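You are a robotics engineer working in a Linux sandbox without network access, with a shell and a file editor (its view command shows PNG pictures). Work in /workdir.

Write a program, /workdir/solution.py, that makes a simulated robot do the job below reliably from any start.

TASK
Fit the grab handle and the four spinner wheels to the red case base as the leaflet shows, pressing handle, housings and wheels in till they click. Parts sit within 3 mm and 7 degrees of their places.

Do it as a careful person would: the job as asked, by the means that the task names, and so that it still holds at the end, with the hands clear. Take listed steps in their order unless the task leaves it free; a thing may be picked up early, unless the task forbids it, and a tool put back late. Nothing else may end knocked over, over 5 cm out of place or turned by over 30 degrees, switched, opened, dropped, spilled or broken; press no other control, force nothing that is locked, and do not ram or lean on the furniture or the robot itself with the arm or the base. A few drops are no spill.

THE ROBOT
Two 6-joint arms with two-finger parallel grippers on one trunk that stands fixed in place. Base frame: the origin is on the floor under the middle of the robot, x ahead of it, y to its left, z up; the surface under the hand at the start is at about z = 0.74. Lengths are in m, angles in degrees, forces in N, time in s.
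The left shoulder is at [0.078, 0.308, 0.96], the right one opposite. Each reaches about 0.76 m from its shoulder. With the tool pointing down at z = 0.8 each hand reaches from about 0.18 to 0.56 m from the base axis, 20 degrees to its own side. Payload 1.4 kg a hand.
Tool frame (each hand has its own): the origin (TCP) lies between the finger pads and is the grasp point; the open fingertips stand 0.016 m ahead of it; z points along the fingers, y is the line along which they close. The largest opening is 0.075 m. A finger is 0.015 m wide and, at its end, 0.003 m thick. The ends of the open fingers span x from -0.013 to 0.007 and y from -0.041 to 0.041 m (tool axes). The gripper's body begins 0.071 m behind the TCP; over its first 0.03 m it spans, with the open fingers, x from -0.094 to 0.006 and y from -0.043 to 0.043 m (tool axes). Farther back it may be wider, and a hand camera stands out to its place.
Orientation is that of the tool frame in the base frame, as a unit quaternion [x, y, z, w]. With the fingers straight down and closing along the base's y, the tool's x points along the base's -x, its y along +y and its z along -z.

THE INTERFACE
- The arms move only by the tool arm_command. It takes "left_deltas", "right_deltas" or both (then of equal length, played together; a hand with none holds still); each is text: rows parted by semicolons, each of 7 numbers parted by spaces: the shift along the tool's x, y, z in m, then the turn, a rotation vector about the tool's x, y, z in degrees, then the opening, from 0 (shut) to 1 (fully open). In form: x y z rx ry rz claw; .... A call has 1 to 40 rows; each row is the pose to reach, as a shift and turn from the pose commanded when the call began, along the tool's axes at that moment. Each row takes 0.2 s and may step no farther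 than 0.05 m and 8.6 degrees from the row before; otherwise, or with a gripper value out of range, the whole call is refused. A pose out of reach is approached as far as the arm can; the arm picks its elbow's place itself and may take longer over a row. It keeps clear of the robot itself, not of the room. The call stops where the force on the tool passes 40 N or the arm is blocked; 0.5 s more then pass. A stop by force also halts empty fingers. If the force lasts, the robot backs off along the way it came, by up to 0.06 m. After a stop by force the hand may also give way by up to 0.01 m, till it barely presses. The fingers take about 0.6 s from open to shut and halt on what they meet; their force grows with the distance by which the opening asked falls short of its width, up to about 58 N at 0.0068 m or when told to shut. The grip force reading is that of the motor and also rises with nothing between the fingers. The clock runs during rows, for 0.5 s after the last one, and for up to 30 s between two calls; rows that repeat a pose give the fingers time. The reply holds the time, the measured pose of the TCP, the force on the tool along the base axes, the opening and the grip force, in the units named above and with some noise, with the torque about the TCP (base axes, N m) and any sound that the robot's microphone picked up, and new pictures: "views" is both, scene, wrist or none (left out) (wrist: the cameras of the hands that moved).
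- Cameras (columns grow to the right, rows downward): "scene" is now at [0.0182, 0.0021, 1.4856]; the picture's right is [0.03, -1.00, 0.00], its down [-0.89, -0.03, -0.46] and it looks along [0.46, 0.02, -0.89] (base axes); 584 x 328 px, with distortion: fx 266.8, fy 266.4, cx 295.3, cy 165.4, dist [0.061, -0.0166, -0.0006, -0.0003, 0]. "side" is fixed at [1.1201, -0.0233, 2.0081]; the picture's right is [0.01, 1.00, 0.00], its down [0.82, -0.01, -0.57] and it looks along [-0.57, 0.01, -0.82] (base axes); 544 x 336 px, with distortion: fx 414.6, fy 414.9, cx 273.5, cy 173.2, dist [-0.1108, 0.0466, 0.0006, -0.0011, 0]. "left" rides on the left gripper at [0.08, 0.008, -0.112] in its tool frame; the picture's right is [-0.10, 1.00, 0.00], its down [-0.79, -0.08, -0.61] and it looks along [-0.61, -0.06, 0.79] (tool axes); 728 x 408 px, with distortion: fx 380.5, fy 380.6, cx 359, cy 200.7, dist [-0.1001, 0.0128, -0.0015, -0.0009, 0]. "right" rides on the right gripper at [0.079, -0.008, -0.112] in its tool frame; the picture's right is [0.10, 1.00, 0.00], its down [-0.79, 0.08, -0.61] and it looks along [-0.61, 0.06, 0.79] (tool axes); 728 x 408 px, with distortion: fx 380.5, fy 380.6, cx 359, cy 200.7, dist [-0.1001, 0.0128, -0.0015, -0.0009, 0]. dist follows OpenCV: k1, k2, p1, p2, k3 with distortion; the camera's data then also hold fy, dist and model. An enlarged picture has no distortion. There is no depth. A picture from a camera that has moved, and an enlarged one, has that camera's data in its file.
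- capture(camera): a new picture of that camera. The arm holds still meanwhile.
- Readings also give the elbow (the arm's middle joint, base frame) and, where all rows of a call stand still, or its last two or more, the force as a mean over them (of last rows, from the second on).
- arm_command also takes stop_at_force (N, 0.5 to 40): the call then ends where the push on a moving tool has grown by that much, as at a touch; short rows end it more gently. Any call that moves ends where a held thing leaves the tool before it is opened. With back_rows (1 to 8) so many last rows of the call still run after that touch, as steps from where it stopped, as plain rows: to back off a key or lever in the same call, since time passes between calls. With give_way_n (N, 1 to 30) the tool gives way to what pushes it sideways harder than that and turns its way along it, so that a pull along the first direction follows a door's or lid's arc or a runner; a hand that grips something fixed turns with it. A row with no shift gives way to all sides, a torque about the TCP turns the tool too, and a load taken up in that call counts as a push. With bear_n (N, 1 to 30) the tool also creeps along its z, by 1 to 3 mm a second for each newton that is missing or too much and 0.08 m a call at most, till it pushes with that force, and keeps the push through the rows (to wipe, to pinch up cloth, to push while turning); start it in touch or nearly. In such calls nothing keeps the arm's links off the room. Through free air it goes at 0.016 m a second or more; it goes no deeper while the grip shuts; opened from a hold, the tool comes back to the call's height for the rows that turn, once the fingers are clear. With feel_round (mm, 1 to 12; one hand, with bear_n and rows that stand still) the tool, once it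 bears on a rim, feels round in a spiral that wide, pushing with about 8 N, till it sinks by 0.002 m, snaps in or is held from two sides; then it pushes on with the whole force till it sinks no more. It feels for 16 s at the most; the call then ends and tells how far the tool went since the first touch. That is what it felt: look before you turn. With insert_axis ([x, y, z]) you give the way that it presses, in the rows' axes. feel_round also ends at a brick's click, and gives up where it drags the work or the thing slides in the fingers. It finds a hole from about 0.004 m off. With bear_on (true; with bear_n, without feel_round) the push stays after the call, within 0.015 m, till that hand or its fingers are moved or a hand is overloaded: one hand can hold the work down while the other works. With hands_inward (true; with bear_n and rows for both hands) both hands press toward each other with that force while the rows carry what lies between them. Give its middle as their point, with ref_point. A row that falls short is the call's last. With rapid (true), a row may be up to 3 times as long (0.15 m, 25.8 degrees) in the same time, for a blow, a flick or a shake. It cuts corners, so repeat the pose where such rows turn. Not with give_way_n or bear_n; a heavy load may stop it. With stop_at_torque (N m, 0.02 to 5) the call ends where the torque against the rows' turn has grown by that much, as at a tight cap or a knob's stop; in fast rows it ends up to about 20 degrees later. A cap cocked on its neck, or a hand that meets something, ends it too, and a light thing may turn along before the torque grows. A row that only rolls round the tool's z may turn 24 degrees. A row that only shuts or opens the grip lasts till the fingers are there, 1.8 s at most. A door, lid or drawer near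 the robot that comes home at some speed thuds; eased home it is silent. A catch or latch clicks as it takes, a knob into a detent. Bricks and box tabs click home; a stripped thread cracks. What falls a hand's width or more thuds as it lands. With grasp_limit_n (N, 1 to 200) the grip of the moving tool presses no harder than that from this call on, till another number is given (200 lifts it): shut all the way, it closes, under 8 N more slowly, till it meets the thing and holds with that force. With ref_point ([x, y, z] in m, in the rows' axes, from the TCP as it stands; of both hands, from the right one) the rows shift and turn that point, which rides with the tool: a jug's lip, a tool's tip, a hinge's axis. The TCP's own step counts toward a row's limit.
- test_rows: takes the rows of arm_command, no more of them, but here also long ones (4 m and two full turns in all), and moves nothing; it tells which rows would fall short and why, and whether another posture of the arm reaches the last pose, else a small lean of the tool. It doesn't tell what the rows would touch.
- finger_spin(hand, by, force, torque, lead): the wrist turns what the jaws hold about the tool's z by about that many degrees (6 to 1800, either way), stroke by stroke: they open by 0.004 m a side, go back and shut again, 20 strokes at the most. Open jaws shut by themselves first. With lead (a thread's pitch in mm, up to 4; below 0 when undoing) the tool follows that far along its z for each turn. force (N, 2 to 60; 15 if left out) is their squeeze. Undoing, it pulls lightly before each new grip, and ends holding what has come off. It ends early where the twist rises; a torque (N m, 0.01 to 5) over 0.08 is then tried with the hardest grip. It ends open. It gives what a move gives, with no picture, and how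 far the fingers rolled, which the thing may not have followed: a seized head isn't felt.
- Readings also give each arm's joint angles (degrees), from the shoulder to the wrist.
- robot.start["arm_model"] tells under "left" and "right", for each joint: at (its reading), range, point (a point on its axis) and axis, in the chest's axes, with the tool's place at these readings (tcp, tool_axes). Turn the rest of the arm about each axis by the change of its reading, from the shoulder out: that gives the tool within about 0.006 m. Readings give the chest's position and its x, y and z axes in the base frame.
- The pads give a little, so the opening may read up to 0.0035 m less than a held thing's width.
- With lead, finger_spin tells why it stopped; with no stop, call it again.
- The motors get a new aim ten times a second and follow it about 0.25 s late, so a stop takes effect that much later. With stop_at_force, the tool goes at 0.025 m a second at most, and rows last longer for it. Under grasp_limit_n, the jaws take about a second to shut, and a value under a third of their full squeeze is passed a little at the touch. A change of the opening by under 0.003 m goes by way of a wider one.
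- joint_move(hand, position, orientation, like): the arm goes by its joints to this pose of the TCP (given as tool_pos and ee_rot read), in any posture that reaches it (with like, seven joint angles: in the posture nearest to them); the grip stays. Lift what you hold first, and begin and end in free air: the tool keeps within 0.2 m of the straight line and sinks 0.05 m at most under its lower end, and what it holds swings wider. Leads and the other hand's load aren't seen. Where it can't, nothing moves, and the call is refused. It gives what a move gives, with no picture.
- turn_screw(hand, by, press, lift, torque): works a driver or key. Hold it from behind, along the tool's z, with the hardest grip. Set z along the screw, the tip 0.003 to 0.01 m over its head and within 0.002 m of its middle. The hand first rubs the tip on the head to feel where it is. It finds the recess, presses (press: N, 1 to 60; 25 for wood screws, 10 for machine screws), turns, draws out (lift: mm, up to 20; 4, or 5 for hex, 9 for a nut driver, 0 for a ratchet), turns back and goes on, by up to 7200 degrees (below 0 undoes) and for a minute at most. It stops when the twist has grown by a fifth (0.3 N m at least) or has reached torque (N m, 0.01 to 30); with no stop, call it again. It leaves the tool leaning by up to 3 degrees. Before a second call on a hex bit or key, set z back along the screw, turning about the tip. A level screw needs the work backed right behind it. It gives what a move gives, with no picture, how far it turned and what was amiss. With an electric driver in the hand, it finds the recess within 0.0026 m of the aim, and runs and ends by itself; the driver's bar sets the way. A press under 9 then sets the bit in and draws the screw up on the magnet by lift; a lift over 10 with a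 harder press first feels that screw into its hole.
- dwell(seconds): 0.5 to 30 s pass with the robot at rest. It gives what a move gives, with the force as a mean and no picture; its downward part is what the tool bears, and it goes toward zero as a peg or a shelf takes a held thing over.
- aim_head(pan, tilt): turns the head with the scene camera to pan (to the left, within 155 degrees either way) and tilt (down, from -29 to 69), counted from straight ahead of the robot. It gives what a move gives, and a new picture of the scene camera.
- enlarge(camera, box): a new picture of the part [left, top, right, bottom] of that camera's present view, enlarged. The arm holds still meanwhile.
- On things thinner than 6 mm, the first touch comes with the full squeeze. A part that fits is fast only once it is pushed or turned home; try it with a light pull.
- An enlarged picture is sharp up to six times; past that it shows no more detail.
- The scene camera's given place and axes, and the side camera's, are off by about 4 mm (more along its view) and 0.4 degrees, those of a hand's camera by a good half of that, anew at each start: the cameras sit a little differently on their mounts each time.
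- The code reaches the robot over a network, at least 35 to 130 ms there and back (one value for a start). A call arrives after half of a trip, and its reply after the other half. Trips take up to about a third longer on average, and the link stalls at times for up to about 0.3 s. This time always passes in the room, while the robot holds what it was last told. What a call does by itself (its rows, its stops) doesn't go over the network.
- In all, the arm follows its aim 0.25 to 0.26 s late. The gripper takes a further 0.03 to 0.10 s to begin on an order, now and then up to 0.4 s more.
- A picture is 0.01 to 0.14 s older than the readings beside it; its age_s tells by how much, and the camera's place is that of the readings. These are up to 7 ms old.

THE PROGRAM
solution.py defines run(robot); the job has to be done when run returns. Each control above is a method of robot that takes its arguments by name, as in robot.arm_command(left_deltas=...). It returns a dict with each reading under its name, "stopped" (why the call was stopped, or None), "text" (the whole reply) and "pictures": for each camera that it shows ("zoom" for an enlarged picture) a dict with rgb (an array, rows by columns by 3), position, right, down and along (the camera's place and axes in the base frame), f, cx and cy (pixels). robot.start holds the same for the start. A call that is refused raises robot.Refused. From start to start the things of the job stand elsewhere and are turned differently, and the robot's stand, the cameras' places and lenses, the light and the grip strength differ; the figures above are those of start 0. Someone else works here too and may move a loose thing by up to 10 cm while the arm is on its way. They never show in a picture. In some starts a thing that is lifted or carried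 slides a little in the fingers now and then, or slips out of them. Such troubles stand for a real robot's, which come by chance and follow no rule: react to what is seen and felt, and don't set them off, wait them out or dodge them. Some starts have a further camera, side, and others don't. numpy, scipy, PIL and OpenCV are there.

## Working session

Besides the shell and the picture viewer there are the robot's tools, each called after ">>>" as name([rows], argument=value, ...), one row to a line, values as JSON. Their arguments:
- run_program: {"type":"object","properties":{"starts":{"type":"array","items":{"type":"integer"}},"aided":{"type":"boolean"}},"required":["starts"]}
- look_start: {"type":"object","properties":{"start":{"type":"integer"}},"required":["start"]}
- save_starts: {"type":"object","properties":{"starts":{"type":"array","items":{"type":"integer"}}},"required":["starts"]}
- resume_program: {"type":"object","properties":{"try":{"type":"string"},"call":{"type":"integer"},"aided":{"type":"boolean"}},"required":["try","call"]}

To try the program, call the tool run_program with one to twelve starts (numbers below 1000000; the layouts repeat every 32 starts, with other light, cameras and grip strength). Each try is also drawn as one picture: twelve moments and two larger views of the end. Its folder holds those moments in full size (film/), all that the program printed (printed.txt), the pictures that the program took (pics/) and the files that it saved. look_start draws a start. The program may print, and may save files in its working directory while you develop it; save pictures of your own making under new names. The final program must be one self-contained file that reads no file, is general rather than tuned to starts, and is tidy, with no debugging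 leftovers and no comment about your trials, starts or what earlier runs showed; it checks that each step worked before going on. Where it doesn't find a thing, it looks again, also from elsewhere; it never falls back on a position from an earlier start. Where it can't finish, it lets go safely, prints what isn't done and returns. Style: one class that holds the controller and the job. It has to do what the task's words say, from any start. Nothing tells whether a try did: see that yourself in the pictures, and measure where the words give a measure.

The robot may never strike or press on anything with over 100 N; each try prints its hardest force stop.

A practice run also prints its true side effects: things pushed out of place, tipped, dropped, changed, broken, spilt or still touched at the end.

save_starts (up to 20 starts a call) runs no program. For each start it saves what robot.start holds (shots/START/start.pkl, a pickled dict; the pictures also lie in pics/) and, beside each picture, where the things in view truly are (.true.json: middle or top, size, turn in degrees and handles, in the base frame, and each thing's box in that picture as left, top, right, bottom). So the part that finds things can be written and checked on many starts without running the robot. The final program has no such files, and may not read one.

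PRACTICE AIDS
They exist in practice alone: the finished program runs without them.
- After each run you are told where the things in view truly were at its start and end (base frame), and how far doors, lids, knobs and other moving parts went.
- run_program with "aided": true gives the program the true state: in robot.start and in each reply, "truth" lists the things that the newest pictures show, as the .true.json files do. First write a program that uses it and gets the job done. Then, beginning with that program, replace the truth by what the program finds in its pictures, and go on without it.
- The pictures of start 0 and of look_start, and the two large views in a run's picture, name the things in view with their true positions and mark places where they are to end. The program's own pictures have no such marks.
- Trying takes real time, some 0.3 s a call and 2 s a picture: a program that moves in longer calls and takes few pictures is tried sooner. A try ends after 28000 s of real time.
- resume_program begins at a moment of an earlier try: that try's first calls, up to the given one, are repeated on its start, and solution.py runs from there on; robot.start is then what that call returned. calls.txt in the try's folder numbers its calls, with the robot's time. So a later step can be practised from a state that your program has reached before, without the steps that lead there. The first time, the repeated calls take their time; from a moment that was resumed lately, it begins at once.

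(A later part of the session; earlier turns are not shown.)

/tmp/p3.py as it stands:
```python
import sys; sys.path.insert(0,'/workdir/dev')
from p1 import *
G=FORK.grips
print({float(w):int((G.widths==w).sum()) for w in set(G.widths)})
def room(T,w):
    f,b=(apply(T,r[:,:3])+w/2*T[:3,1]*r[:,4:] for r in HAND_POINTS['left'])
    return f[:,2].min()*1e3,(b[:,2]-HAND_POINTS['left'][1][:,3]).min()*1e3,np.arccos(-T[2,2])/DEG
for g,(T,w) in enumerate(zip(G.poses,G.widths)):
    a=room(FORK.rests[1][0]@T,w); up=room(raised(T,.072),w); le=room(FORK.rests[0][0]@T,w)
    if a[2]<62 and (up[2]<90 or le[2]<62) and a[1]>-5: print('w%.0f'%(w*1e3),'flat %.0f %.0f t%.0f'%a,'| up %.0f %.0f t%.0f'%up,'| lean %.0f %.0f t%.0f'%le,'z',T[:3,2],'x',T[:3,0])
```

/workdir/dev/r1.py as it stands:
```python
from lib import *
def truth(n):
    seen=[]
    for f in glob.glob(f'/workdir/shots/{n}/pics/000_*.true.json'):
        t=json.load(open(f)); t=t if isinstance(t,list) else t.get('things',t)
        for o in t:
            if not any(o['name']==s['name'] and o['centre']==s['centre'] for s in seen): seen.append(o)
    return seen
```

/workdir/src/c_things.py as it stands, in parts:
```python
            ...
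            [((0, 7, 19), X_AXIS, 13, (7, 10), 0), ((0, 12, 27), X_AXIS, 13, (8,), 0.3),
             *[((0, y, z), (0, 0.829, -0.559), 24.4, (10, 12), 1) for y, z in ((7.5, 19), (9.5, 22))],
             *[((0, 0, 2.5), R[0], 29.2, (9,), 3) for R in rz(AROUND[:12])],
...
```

```bash
cd /workdir; python3 - <<'E'
s=open('src/c_things.py').read()
s=s.replace("*[((0, y, z), (0, 0.829, -0.559), 24.4, (10, 12), 1) for y, z in ((7.5, 19), (9.5, 22))],","*[((0, 11.6, z), Y_AXIS, 24.6, (10, 12), 1) for z in (32.5, 34.5)],")
open('src/c_things.py','w').write(s)
E
python3 /tmp/p3.py 2>&1 | grep -v "w10\|w29";  export OMP_NUM_THREADS=1; python3 dev/p1.py 2 0 2 3 6 7 8  > /tmp/a.txt 2>&1 & python3 dev/p1.py 2 9 10 11 12 13 14 ; wait; cat /tmp/a.txt
```

```text
/tmp/p3.py:7: RuntimeWarning: invalid value encountered in arccos
  return f[:,2].min()*1e3,(b[:,2]-HAND_POINTS['left'][1][:,3]).min()*1e3,np.arccos(-T[2,2])/DEG
{0.013000000000000001: 81, 0.01: 264, 0.0292: 264, 0.0246: 43}
w25 flat -0 21 t30 | up 99 36 t75 | lean -13 -31 t84 z [ 0.97  0.   -0.26] x [-0.26  0.   -0.97]
w25 flat 1 23 t30 | up 99 37 t75 | lean -13 -31 t84 z [ 0.97  0.   -0.26] x [-0.26  0.   -0.97]
w25 flat -2 16 t45 | up 95 62 t60 | lean -19 -40 t79 z [ 0.87  0.   -0.5 ] x [0.5  0.   0.87]
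w25 flat -1 18 t45 | up 96 63 t60 | lean -18 -40 t79 z [ 0.87  0.   -0.5 ] x [0.5  0.   0.87]
9 worst 99.0 11s fol w13 1/0 t38/30; fol w13 0/2 t8/60>hou; for w13 1/1 t45/45; fol w13 2/1 t23/45; wheel fork STUCK [([0.62, 0.39], 94)]
10 worst 2.8 11s fol w13 0/3 t3/75; fol w13 0/1 t23/45>hou; fol w13 1/1 t45/45; fol w13 1/0 t38/30>hou; fol w13 1/1 t45/45; foFl w10 0/0 t0/0>tab; foFl w24 2/3 t30/75>hou; fol w13 0/0 t15/15
11 worst 99.0 25s fol w13 0/3 t7/75>hou; fol w13 0/0 t0/0; fol w13 3/2 t8/60>hou; for w13 0/0 t15/15; fol w29 1/1 t16/16>tab; fol w13 2/2 t38/30; wheel fork STUCK [([0.34, 0.54], 105)]
12 worst 99.0 26s fol w13 1/0 t38/30>hou; fol w13 1/0 t15/15; fol w13 0/3 t7/75; foFl w10 1/1 t33/33>tab; foFl w24 2/3 t30/75>hou; fol w13 0/0 t30/30; wheel fork STUCK [([0.62, 0.06], 68)]
13 worst 99.0 49s fol w29 0/1 t16/15>tab; fol w13 0/1 t23/45; foFl w10 0/0 t15/15>tab; foFl w24 2/4 t30/75; foFl w10 0/0 t20/21>tab; foFl w24 2/3 t30/75; wheel fork STUCK [([0.76, 0.25], 68)]
14 worst 99.0 30s fol w13 0/2 t23/45; fol w29 0/0 t7/7>tab; fol w13 0/1 t23/45; foFl w10 0/0 t0/0>tab; foFl w24 2/3 t30/75>hou; fol w13 0/0 t0/0; wheel fork STUCK [([0.51, 0.35], 105)]
0 worst 4.1 13s fol w13 2/1 t21/45>hou; fol w13 0/0 t15/15; fol w13 0/3 t7/75; fol w13 4/2 t8/60>hou; for w13 0/0 t15/15; foFl w10 0/0 t20/21>tab; foFl w24 2/3 t30/75>hou; for w13 0/0 t0/0
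2 worst 2.8 17s fol w13 0/1 t23/45; fol w13 1/3 t7/75; fol w29 0/1 t16/16>tab; for w13 1/1 t23/45; foFl w10 0/0 t12/15>tab; foFl w24 2/3 t30/75>hou; for w13 0/0 t0/0
3 worst 6.7 21s fol w13 1/1 t23/45>hou; for w13 0/0 t15/15; fol w13 1/1 t38/30>hou; for w13 0/1 t30/30; fol w13 0/2 t6/60>hou; for w13 0/0 t15/15; foFl w10 7/1 t44/44>tab; foFl w24 2/3 t30/75>hou; fol w13 0/0 t0/0>hou; fol w13 0/0 t0/0
6 worst 99.0 12s fol w13 1/1 t21/45; fol w13 0/1 t23/45>hou; for w13 0/0 t30/30; wheel fork STUCK [([0.54, 0.43], 105), ([0.66, 0.13], 68)]
7 worst 5.7 35s fol w13 0/1 t24/45>hou; fol w13 0/0 t15/15; fol w29 6/0 t7/7>tab; fol w13 0/1 t23/45; foFl w10 0/0 t0/0>tab; foFl w24 2/4 t30/75; foFl w10 0/0 t14/15>tab; foFl w24 2/3 t30/75>hou; for w13 0/0 t0/0
8 worst 3.9 15s fol w13 1/0 t38/30>hou; fol w13 0/0 t15/15; fol w13 0/3 t7/75; fol w13 0/2 t9/60>hou; fol w13 0/1 t30/30; foFl w10 0/0 t15/15>tab; foFl w24 2/4 t30/75
```

```bash
cd /workdir; ls; ls src dev dev/old runs shots; wc -l src/*.py; cat src/a_geometry.py
```

```text
dev
pics
runs
shots
solution.py
src
start0
dev:
__pycache__
d1.py
d2.py
lib.py
mont.py
old
p1.py
r1.py

dev/old:
bundle.py
c1.py
exp.py
kin.py
models.py
pmodels.py
vis.py
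x1.py

runs:
002_start0
003_start0
004_start0
005_start0
006_start1
006_start2
006_start5
006_start6
007_start0
008_start0
009_start0
010_start0

shots:
0
1
10
11
12
13
14
15
2
3
4
5
6
7
8
9

src:
a_geometry.py
b_shapes.py
c_things.py
d_edges.py
e_finding.py
f_planning.py
g_control.py
  167 src/a_geometry.py
  128 src/b_shapes.py
   86 src/c_things.py
  135 src/d_edges.py
  185 src/e_finding.py
  147 src/f_planning.py
  206 src/g_control.py
 1054 total
"""Fits the grab handle and the four spinner wheels to the red case base.

The head camera surveys the table, a planner picks hand, grip and, where one grip won't do, a place to set the
part down between, and the hand's camera guides each grip and each fit. A filter learns the arms' errors on the way.

Poses are 4 x 4 matrices in m; a twist is a shift and a rotation vector in a pose's own axes.
Shapes are drawn up in mm. The base's x runs along its long side, its label faces -y.
"""
from functools import partial
from itertools import product
from types import SimpleNamespace as Record

import cv2
import numpy as np
from numpy.linalg import inv, norm
from scipy.ndimage import gaussian_filter1d
from scipy.spatial.transform import Rotation

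MM, DEG = 0.001, np.pi / 180
TABLE_Z = 0.74
X_AXIS, Y_AXIS, Z_AXIS = np.eye(3)


# ---------------------------------------------------------------- poses

def about(axis, angle):
    c, s, i, j = np.cos(angle), np.sin(angle), (axis + 1) % 3, (axis + 2) % 3
    R = np.zeros(np.shape(angle) + (3, 3))
    R[..., axis, axis], R[..., i, i], R[..., j, j], R[..., j, i], R[..., i, j] = 1, c, c, s, -s
    return R


rx, ry, rz = (partial(about, axis) for axis in range(3))


def turn(vector):
    return cv2.Rodrigues(np.array(vector, float))[0]


def rotvec(R):
    return Rotation.from_matrix(R).as_rotvec()


def aligning(a, b):
    """The least turn that takes direction a to direction b."""
    return Rotation.align_vectors([b], [a])[0].as_matrix()


def pose(R=np.eye(3), p=(0, 0, 0)):
    T = np.zeros(np.broadcast_shapes(np.shape(R)[:-2], np.shape(p)[:-1]) + (4, 4))
    T[..., :3, :3], T[..., :3, 3], T[..., 3, 3] = R, p, 1
    return T


def apply(T, points):
    return points @ T[..., :3, :3].swapaxes(-1, -2) + (T[:3, 3] if T.ndim == 2 else T[:, None, :3, 3])


def nudge(T, twist):
    return T @ pose(turn(twist[3:]), twist[:3])


def twist_to(A, B):
    D = inv(A) @ B
    return np.concatenate([D[..., :3, 3], rotvec(D[..., :3, :3])], axis=-1)


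def shifted(T, shift):
    return pose(p=shift) @ T


def raised(T, height):
    return shifted(T, (0, 0, height))


def backed(T, distance):
    return T @ pose(p=(0, 0, -distance))


def unit(v):
    return v / np.maximum(norm(v, axis=-1, keepdims=True), 1e-12)


def ramp(x, zero, one):
    return np.clip((x - zero) / (one - zero), 0, 1)


def spread(shift, angle, frame=np.eye(4)):
    """Covariance of a twist whose parts scatter so much in the axes of a frame."""
    R = frame[:3, :3]
    carry = np.block([[R, np.cross(frame[:3, 3], R.T).T], [np.zeros((3, 3)), R]])
    return carry @ np.diag(np.r_[np.ones(3) * shift, np.ones(3) * angle] ** 2) @ carry.T


def level_spread(T, shift, height, tilt, yaw):
    """Covariance of the twist of a thing at T that scatters so much along and off the table."""
    return spread((shift, shift, height), (tilt, tilt, yaw), pose(T[:3, :3].T))


# ---------------------------------------------------------------- the arms

SIDE = {'left': 1.0, 'right': -1.0}
UPPER_ARM, FOREARM, FOREARM_BEND = 0.264, float(np.hypot(0.245, 0.06)), float(np.arctan2(0.06, 0.245))
JOINT_RANGE = np.radians([[-148, 148], [-88, 118], [14, 175], [-88, 88], [-88, 88], [-118, 118]])
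FLANGE = pose([[0, 0, 1], [0, 1, 0], [-1, 0, 0]], (0.1663, 0, -0.044))


def arm_chain(hand, q):
    """The tool's pose, and the places and axes of the six joints."""
    R1 = rz(q[..., 0])
    R2 = R1 @ ry(q[..., 1])
    R3 = R2 @ ry(q[..., 2] - np.pi / 2)
    R4 = R3 @ ry(q[..., 3])
    R6 = R4 @ rz(q[..., 4]) @ rx(q[..., 5])
    links = np.broadcast_arrays((0.06, 0.3 * SIDE[hand], 0.96), 0.02 * R1[..., 0], UPPER_ARM * R2[..., 2],
                                R3 @ (0.245, 0, 0.06), 0.074 * R4[..., 0], 0)
    places = np.cumsum(links, axis=0)
    axes = np.array([R1[..., 2], R1[..., 1], R1[..., 1], R1[..., 1], R4[..., 2], R6[..., 0]])
    return pose(R6, places[5]) @ FLANGE, places, axes


def tool_pose(hand, q):
    return arm_chain(hand, q)[0]


def jacobian(hand, q, point):
    """Shift of a point of the tool, and the tool's turn, for each joint (robot's axes)."""
    T, places, axes = arm_chain(hand, q)
    return np.c_[np.cross(axes, apply(T, point) - places), axes].T


def joints_for(hand, T):
    """Joint angles that give a tool pose, their ranges aside; not numbers where it is too far."""
    wrist = T @ inv(FLANGE)
    x, y, z = np.moveaxis(wrist[..., :3, 3] - (0.06, 0.3 * SIDE[hand], 0.96), -1, 0)
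    swing = np.arctan2(y, x)
    M = rz(-swing) @ wrist[..., :3, :3]
    pitch = np.arctan2(-M[..., 2, 0], M[..., 0, 0])
    out, up = np.hypot(x, y) - 0.02 - 0.074 * np.cos(pitch), z + 0.074 * np.sin(pitch)
    fold = (out ** 2 + up ** 2 - UPPER_ARM ** 2 - FOREARM ** 2) / (2 * UPPER_ARM * FOREARM)
    bend = np.arccos(np.where(np.abs(fold) < 1, fold, np.nan))
    shoulder = np.arctan2(out, up) - np.arctan2(FOREARM * np.sin(bend), UPPER_ARM + FOREARM * fold)
    elbow = bend + FOREARM_BEND
    return np.stack([swing, shoulder, elbow, pitch - shoulder - elbow + np.pi / 2,
                     np.arcsin(np.clip(M[..., 1, 0], -1, 1)), np.arctan2(-M[..., 1, 2], M[..., 1, 1])], axis=-1)


def joint_room(q):
    """How far the joint nearest to the end of its range is from it; below 0 for angles the arm can't take."""
    return np.nan_to_num(np.minimum(q - JOINT_RANGE[:, 0], JOINT_RANGE[:, 1] - q).min(axis=-1), nan=-1.0)


def straight_line(A, B, pace):
    twist = twist_to(A, B)
    count = int(max(norm(twist[:3]) / pace, norm(twist[3:]) / (6 * DEG))) + 1
    return np.array([nudge(A, twist * k / count) for k in range(1, count + 1)])


def joint_line(hand, start, end, pace):
    """Joint angles from start to end, in steps that shift the tool by pace at most and turn it by 7 degrees."""
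    poses = tool_pose(hand, np.linspace(start, end, 13))
    steps = norm(twist_to(poses[:-1], poses[1:]).reshape(-1, 2, 3), axis=2) / (pace, 7 * DEG)
    return np.linspace(start, end, int(12 * steps.max()) + 2)[1:]


def paced(hand, start, aims, pace=0.046):
    return np.vstack([joint_line(hand, a, b, pace) for a, b in zip([start, *aims], aims)])
```

```bash
cd /workdir; cat src/b_shapes.py src/c_things.py
```

```text
# ---------------------------------------------------------------- shapes

DARK, STEEL, RED, ORANGE, CREAM, GREEN, ANY = range(7)
ALONG_X = np.array([[0, 0, 1.0], [1, 0, 0], [0, 1, 0]])
CORNERS = np.array([[1, 1], [-1, 1], [-1, -1], [1, -1]])


def oblong(z, width, depth, radius=0.0, x=0.0, y=0.0, steps=4):
    angle = np.arange(4)[:, None] * np.pi / 2 + (np.linspace(0, np.pi / 2, steps + 1) if radius else np.zeros(1))
    corner = CORNERS * [width / 2 - radius, depth / 2 - radius] + [x, y]
    flat = (corner[:, None] + radius * np.dstack([np.cos(angle), np.sin(angle)])).reshape(-1, 2)
    return np.c_[flat, np.full(len(flat), z)]


def circle(z, diameter, x=0.0, y=0.0, steps=32):
    angle = np.arange(steps) * 2 * np.pi / steps
    return np.c_[x + diameter / 2 * np.cos(angle), y + diameter / 2 * np.sin(angle), np.full(steps, z)]


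def loft(rings, colours, rooted=False, axes=np.eye(3)):
    """The skin over a row of rings; a rooted one grows out of another skin.

    An edge is a row of: start, end, the normals and colours to its left and right, whether it is a root.
    """
    P = np.array(rings) @ axes.T * MM
    Q = np.roll(P, -1, axis=1)
    k, n = P.shape[:2]
    side = unit(np.cross(Q[1:] - P[:-1], P[1:] - Q[:-1]))
    caps = unit(np.cross(P, Q).sum(axis=1))
    normal = np.concatenate([np.tile(caps[0] * (1 if rooted else -1), (1, n, 1)), side, np.tile(caps[-1], (1, n, 1))])
    colour = np.broadcast_to(np.array(colours)[..., None], (k + 1, n))
    faces = [np.stack([P[:-1], Q[:-1], Q[1:]], axis=2), np.stack([P[:-1], Q[1:], P[1:]], axis=2),
             np.stack([np.tile(P[-1, 0], (n - 2, 1)), P[-1, 1:-1], P[-1, 2:]], axis=1)]
    if not rooted:
        faces.append(np.stack([np.tile(P[0, 0], (n - 2, 1)), P[0, 2:], P[0, 1:-1]], axis=1))
    root = np.zeros((k, n, 1))
    root[0] = rooted
    around = np.dstack([P, Q, normal[1:], normal[:-1], colour[1:], colour[:-1], root])
    upward = np.dstack([P[:-1], P[1:], np.roll(side, 1, axis=1), side, colour[1:-1], colour[1:-1], root[1:]])
    return Record(faces=np.vstack([f.reshape(-1, 3, 3) for f in faces]), hulls=[P.reshape(-1, 3)],
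                  edges=np.vstack([around.reshape(-1, 15), upward.reshape(-1, 15)]))


def solid(*shapes):
    return Record(faces=np.vstack([s.faces for s in shapes]), edges=np.vstack([s.edges for s in shapes]),
                  hulls=[hull for s in shapes for hull in s.hulls])


def moved(shape, T):
    e, R = shape.edges, T[:3, :3]
    edges = np.c_[apply(T, e[:, :3]), apply(T, e[:, 3:6]), e[:, 6:9] @ R.T, e[:, 9:12] @ R.T, e[:, 12:]]
    return Record(faces=apply(T, shape.faces), edges=edges, hulls=[apply(T, hull) for hull in shape.hulls])


def surface(shape, spacing=1.2 * MM):
    """Points strewn over a shape's faces."""
    F, chance = shape.faces, np.random.default_rng(0)
    area = norm(np.cross(F[:, 1] - F[:, 0], F[:, 2] - F[:, 0]), axis=1) / 2
    face = chance.choice(len(F), int(area.sum() / spacing ** 2), p=area / area.sum())
    return np.einsum('ij,ijk->ik', chance.dirichlet(np.ones(3), len(face)), F[face])


def base_shape():
    def socket(x, y, width, depth, wall, radius):
        rim = [oblong(z, width + 2 * wall, depth + 2 * wall, radius, x, y) for z in (44, 53)]
        well = [oblong(z, width + flare, depth + flare, 0.3, x, y) for z, flare in ((53, 3), (51.5, 0), (44.05, 0))]
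        return loft(rim + well, RED, True)
    body = [oblong(z, 300 - 2 * inset, 190 - 2 * inset, 22 - inset, steps=6) for z, inset in ((5.7, 0), (38, 0), (44, 5))]
    return solid(loft([oblong(z, 302, 192, 23, steps=6) for z in (0, 5.7)], DARK), loft(body, RED, True),
                 *[socket(x, y, 36.6, 36.6, 6.1, 5.3) for x, y in CORNERS * (112, 57)],
                 *[socket(x, 0, 14.6, 18.6, 4.1, 3.4) for x in (-45, 45)],
                 *[loft([oblong(z, 156, 7, 0, 0, y) for z in (44, 44.6)], RED, True) for y in (-65.5, -44.5, 44.5, 65.5)])


def handle_shape():
    bar = [oblong(z, 116 - 2 * inset, 22 - 2 * inset, 8 - inset) for z, inset in ((15.7, 2.5), (18, 0), (24.7, 0), (27.7, 2.7))]
    return solid(loft(bar, DARK), *[loft([oblong(z, 13.8, 17.8, 1, x, steps=2) for z in (-9, 0)], DARK) for x in (-45, 45)],
                 *[loft([oblong(z, 17.8, 22, 2.7, x, steps=2) for z in (0, 17)], DARK) for x in (-45, 45)])


def housing_shape():
    dome = [circle(z, d) for z, d in ((7.8, 42.1), (18.9, 28.6), (18.9, 13.6), (17.4, 10.7), (7.85, 10.7))]
    return solid(loft([oblong(z, 35.8, 35.8, 2) for z in (-9, 0)], DARK), loft([oblong(z, 54, 54, 9) for z in (0, 7.8)], DARK),
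                 loft(dome, DARK, True),
                 *[loft([circle(z, 4.6, x, y, 12) for z in (7.8, 8.5)], ANY, True) for x, y in CORNERS * 20.1])


def fork_shape():
    profile = np.array([(-13.4, 5), (13.1, 5), (23.9, 22.7), (23.9, 28.6), (0.75, 28.6), (-13.4, 10)])
    prongs = [[oblong(28.6, 13, 6.3, 0, 0, y), oblong(36.1, 13, 6.3, 0, 0, y), oblong(39.6, 9.5, 2.05, 0, 0, y + lean)]
              for y, lean in ((5.65, -0.3), (20.15, 0.3))]
    return solid(loft([circle(z, d, steps=20) for z, d in ((-18.5, 7.4), (-17.2, 10), (0, 10))], STEEL),
                 loft([circle(z, 29.2) for z in (0, 5)], STEEL),
                 loft([np.c_[profile, np.full(6, x)] for x in (-6.5, 6.5)], STEEL, axes=ALONG_X),
                 *[loft(rings, STEEL, True) for rings in prongs])


def wheel_shape():
    disc = [circle(x, d) for x, d in ((7.2, 34.8), (7.2, 46.7), (8.5, 50), (18, 50), (19.3, 46.7), (19.3, 34.6),
                                      (19.3, 30.2), (17.3, 29.2))]
    colours = [ORANGE] + [DARK] * 5 + [ORANGE] * 3
    return solid(loft(disc, colours, axes=ALONG_X), loft(disc, colours, axes=rz(np.pi) @ ALONG_X),
                 loft([circle(x, 7, steps=12) for x in (-7.2, 7.2)], ANY, axes=ALONG_X))


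def fork_stand_shape():
    peg = ((6, 21.5), (24.5, 21.5), (24.5, 10.6), (6.05, 10.6))
    return solid(loft([oblong(z, 124, 124, 2, steps=2) for z in (0, 6)], [ANY, ANY, CREAM]),
                 *[loft([circle(z, d, x, y, 16) for z, d in peg], ANY, True) for x, y in CORNERS * 34])


def wheel_stand_shape():
    return solid(loft([oblong(z, 144, 152, 2, steps=2) for z in (0, 6)], [ANY, ANY, CREAM]),
                 *[loft([oblong(z, 132, 4, 0, 0, y) for z in (6, 10)], ANY, True) for y in (-61, -27, 27, 61)])


def leaflet_shape():
    return loft([oblong(z, 2, 420, 0, z * np.tan(30 * DEG)) for z in (0, 257)], ANY)


FINGER = ((-66, -62, 12, 25), (-51, -48, 12.2, 17.8), (-13.5, -26.6, 8.5, 6.5), (6.6, -12.9, 6.9, 4.3), (16, -3.7, 6.6, 2.9))


def finger_shape(opening, pad=0.0):
    """Both fingers in the tool's axes; a section of FINGER is z, the back's and the front's x, the thickness."""
    return solid(*[loft([oblong(z + pad * (z > 10), front - back + 2 * pad, thick + 2 * pad, 0, (front + back) / 2,
                                side * (opening / MM + thick) / 2) for z, back, front, thick in FINGER], DARK, True)
                   for side in (1, -1)])
# ---------------------------------------------------------------- the kinds of things

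FULL_OPENING = 0.075
LEAST_PLAY = 3 * MM
AROUND = np.radians(np.arange(0, 360, 15))


def thing(name, shape, colours, downs=((0, 0, -1),), yaws=AROUND, count=1):
    """downs are the ways in which it can rest, the likeliest first; its rest poses are centred over the origin."""
    corners = np.vstack(shape.hulls)
    middle = (corners.min(axis=0) + corners.max(axis=0)) / 2
    rests = []
    for down in downs:
        R = aligning(down, -Z_AXIS)
        rests.append(pose(rz(yaws)) @ pose(R, (*-(R @ middle)[:2], -(corners @ R[2]).min())))
    return Record(name=name, shape=shape, colours=list(colours), count=count, middle=middle, rests=np.array(rests),
                  points=surface(shape), size=2 * norm(corners - middle, axis=1).max())


def fingers_fit(points, width):
    """Whether the fingers can shut on this width and touch nothing else of a part (points in the tool's axes)."""
    x, y, z = points.T / MM
    depths, *sections = np.transpose(FINGER)
    back, front, thick = (np.interp(z, depths, section) for section in sections)
    proud = np.abs(y) - width / 2 / MM
    within = (z < depths[-1] + 1.5) & (x > back - 1.5) & (x < front + 1.5) & (proud < thick + LEAST_PLAY / MM)
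    return z.min() > -54 and not np.any(within & (proud > 0.8))


def grips_of(kind, holds):
    """Tool poses in a part's axes. Those that its symmetries turn into one another share a sort.

    A hold is: the middle between the touched faces, their normal, their distance, how far ahead of the TCP that
    middle may lie, and the risk of holding there.
    """
    def key(T):
        return tuple(np.rint(T[:3].ravel() * 1e3 + 0.123).astype(int))
    grips, points = {}, kind.points[::2]
    for middle, normal, width, depths, risk in holds:
        frame = pose(aligning(Y_AXIS, normal), np.multiply(middle, MM))
        for angle, flip, depth in product(AROUND, (0, np.pi), depths):
            grip = backed(frame @ pose(ry(angle) @ rz(flip)), depth * MM)
            if key(grip) not in grips and fingers_fit(apply(inv(grip), points), width * MM):
                extra = 0.3 * depths.index(depth)
                grips.update({key(T): (T, width * MM, risk + extra, len(grips)) for T in kind.symmetries @ grip})
    poses, widths, risks, sorts = map(np.array, zip(*grips.values()))
    return Record(poses=poses, widths=widths, risks=risks, sorts=np.unique(sorts, return_inverse=True)[1])


def part(kind, symmetries, holds, seats, mouths, tip, clicks=True):
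    """mouths are the heights over its seat at which it enters something, tip is the point that enters."""
    kind.symmetries, kind.seats = pose(np.array(symmetries)), pose(p=np.multiply(seats, MM))
    kind.mouths, kind.tip, kind.clicks = np.multiply(mouths, MM), np.multiply(tip, MM), clicks
    kind.count, kind.grips = len(seats), grips_of(kind, holds)
    return kind


SOCKETS = np.c_[CORNERS * (112, 57), np.full(4, 53)]
AXLE = np.array([0, 12.9, 32])

BASE = thing('case base', base_shape(), [RED], yaws=AROUND / 2)
LEAFLET = thing('leaflet', leaflet_shape(), [CREAM, STEEL, DARK, RED, ORANGE], yaws=np.radians(np.arange(-50, 51, 5)))
STANDS = [thing('fork stand', fork_stand_shape(), [CREAM], yaws=AROUND[::2] / 4),
          thing('wheel stand', wheel_stand_shape(), [CREAM], yaws=AROUND / 2)]
HANDLE = part(thing('grab handle', handle_shape(), [DARK], [(0, 0, -1), (0, 1, 0), (0, 0, 1)]),
              rz(AROUND[::12]),
              [((0, 0, 21.5), Y_AXIS, 22, (4, 9), 0), ((22, 0, 21.5), Y_AXIS, 22, (4,), 1.5),
               ((45, 0, 19), Y_AXIS, 22, (4,), 3), ((45, 0, 6), X_AXIS, 17.8, (9,), 4)],
              [(0, 0, 53)], [9], (0, 0, -9))
HOUSING = part(thing('swivel housing', housing_shape(), [DARK], [(0, 0, -1), (0, 0, 1), (0, 1, 0)]),
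               rz(AROUND[::6]),
               [((0, 0, 4), Y_AXIS, 54, (8, 11), 0), ((12, 0, 4), Y_AXIS, 54, (9,), 2), ((-12, 0, 4), Y_AXIS, 54, (9,), 2)],
               SOCKETS, [9], (0, 0, -9))
FORK = part(thing('wheel fork', fork_shape(), [STEEL], [(0, 0.925, -0.379), (0.968, 0, 0.252), (-0.968, 0, 0.252),
                                                        (0.955, 0.291, 0.049), (-0.955, 0.291, 0.049), (0, -0.857, 0.515)]),
            [np.eye(3)],
            [((0, 7, 19), X_AXIS, 13, (7, 10), 0), ((0, 12, 27), X_AXIS, 13, (8,), 0.3),
             *[((0, 11.6, z), Y_AXIS, 24.6, (10, 12), 1) for z in (32.5, 34.5)],
             *[((0, 0, 2.5), R[0], 29.2, (9,), 3) for R in rz(AROUND[:12])],
             *[((0, 0, -12), R[0], 10, (10,), 2) for R in rz(AROUND[:12])]],
            SOCKETS + (0, 0, 18.9), [18.5], (0, 0, -18.5), clicks=False)
WHEEL = part(thing('twin wheel', wheel_shape(), [DARK, ORANGE], [(0, 0, -1), (1, 0, 0)]),
             [rx(angle) @ rz(flip) for angle in AROUND for flip in (0, np.pi)],
             [((0, 0, 0), X_AXIS, 38.6, (0, 9), 0), ((13.25, 0, 18), X_AXIS, 12.1, (8,), 3), ((13.25, 0, 0), Y_AXIS, 50, (6,), 3)],
             SOCKETS + (0, 0, 18.9) + AXLE, [30, 9.6], (0, 0, 0))
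PARTS = [HANDLE, HOUSING, FORK, WHEEL]
```

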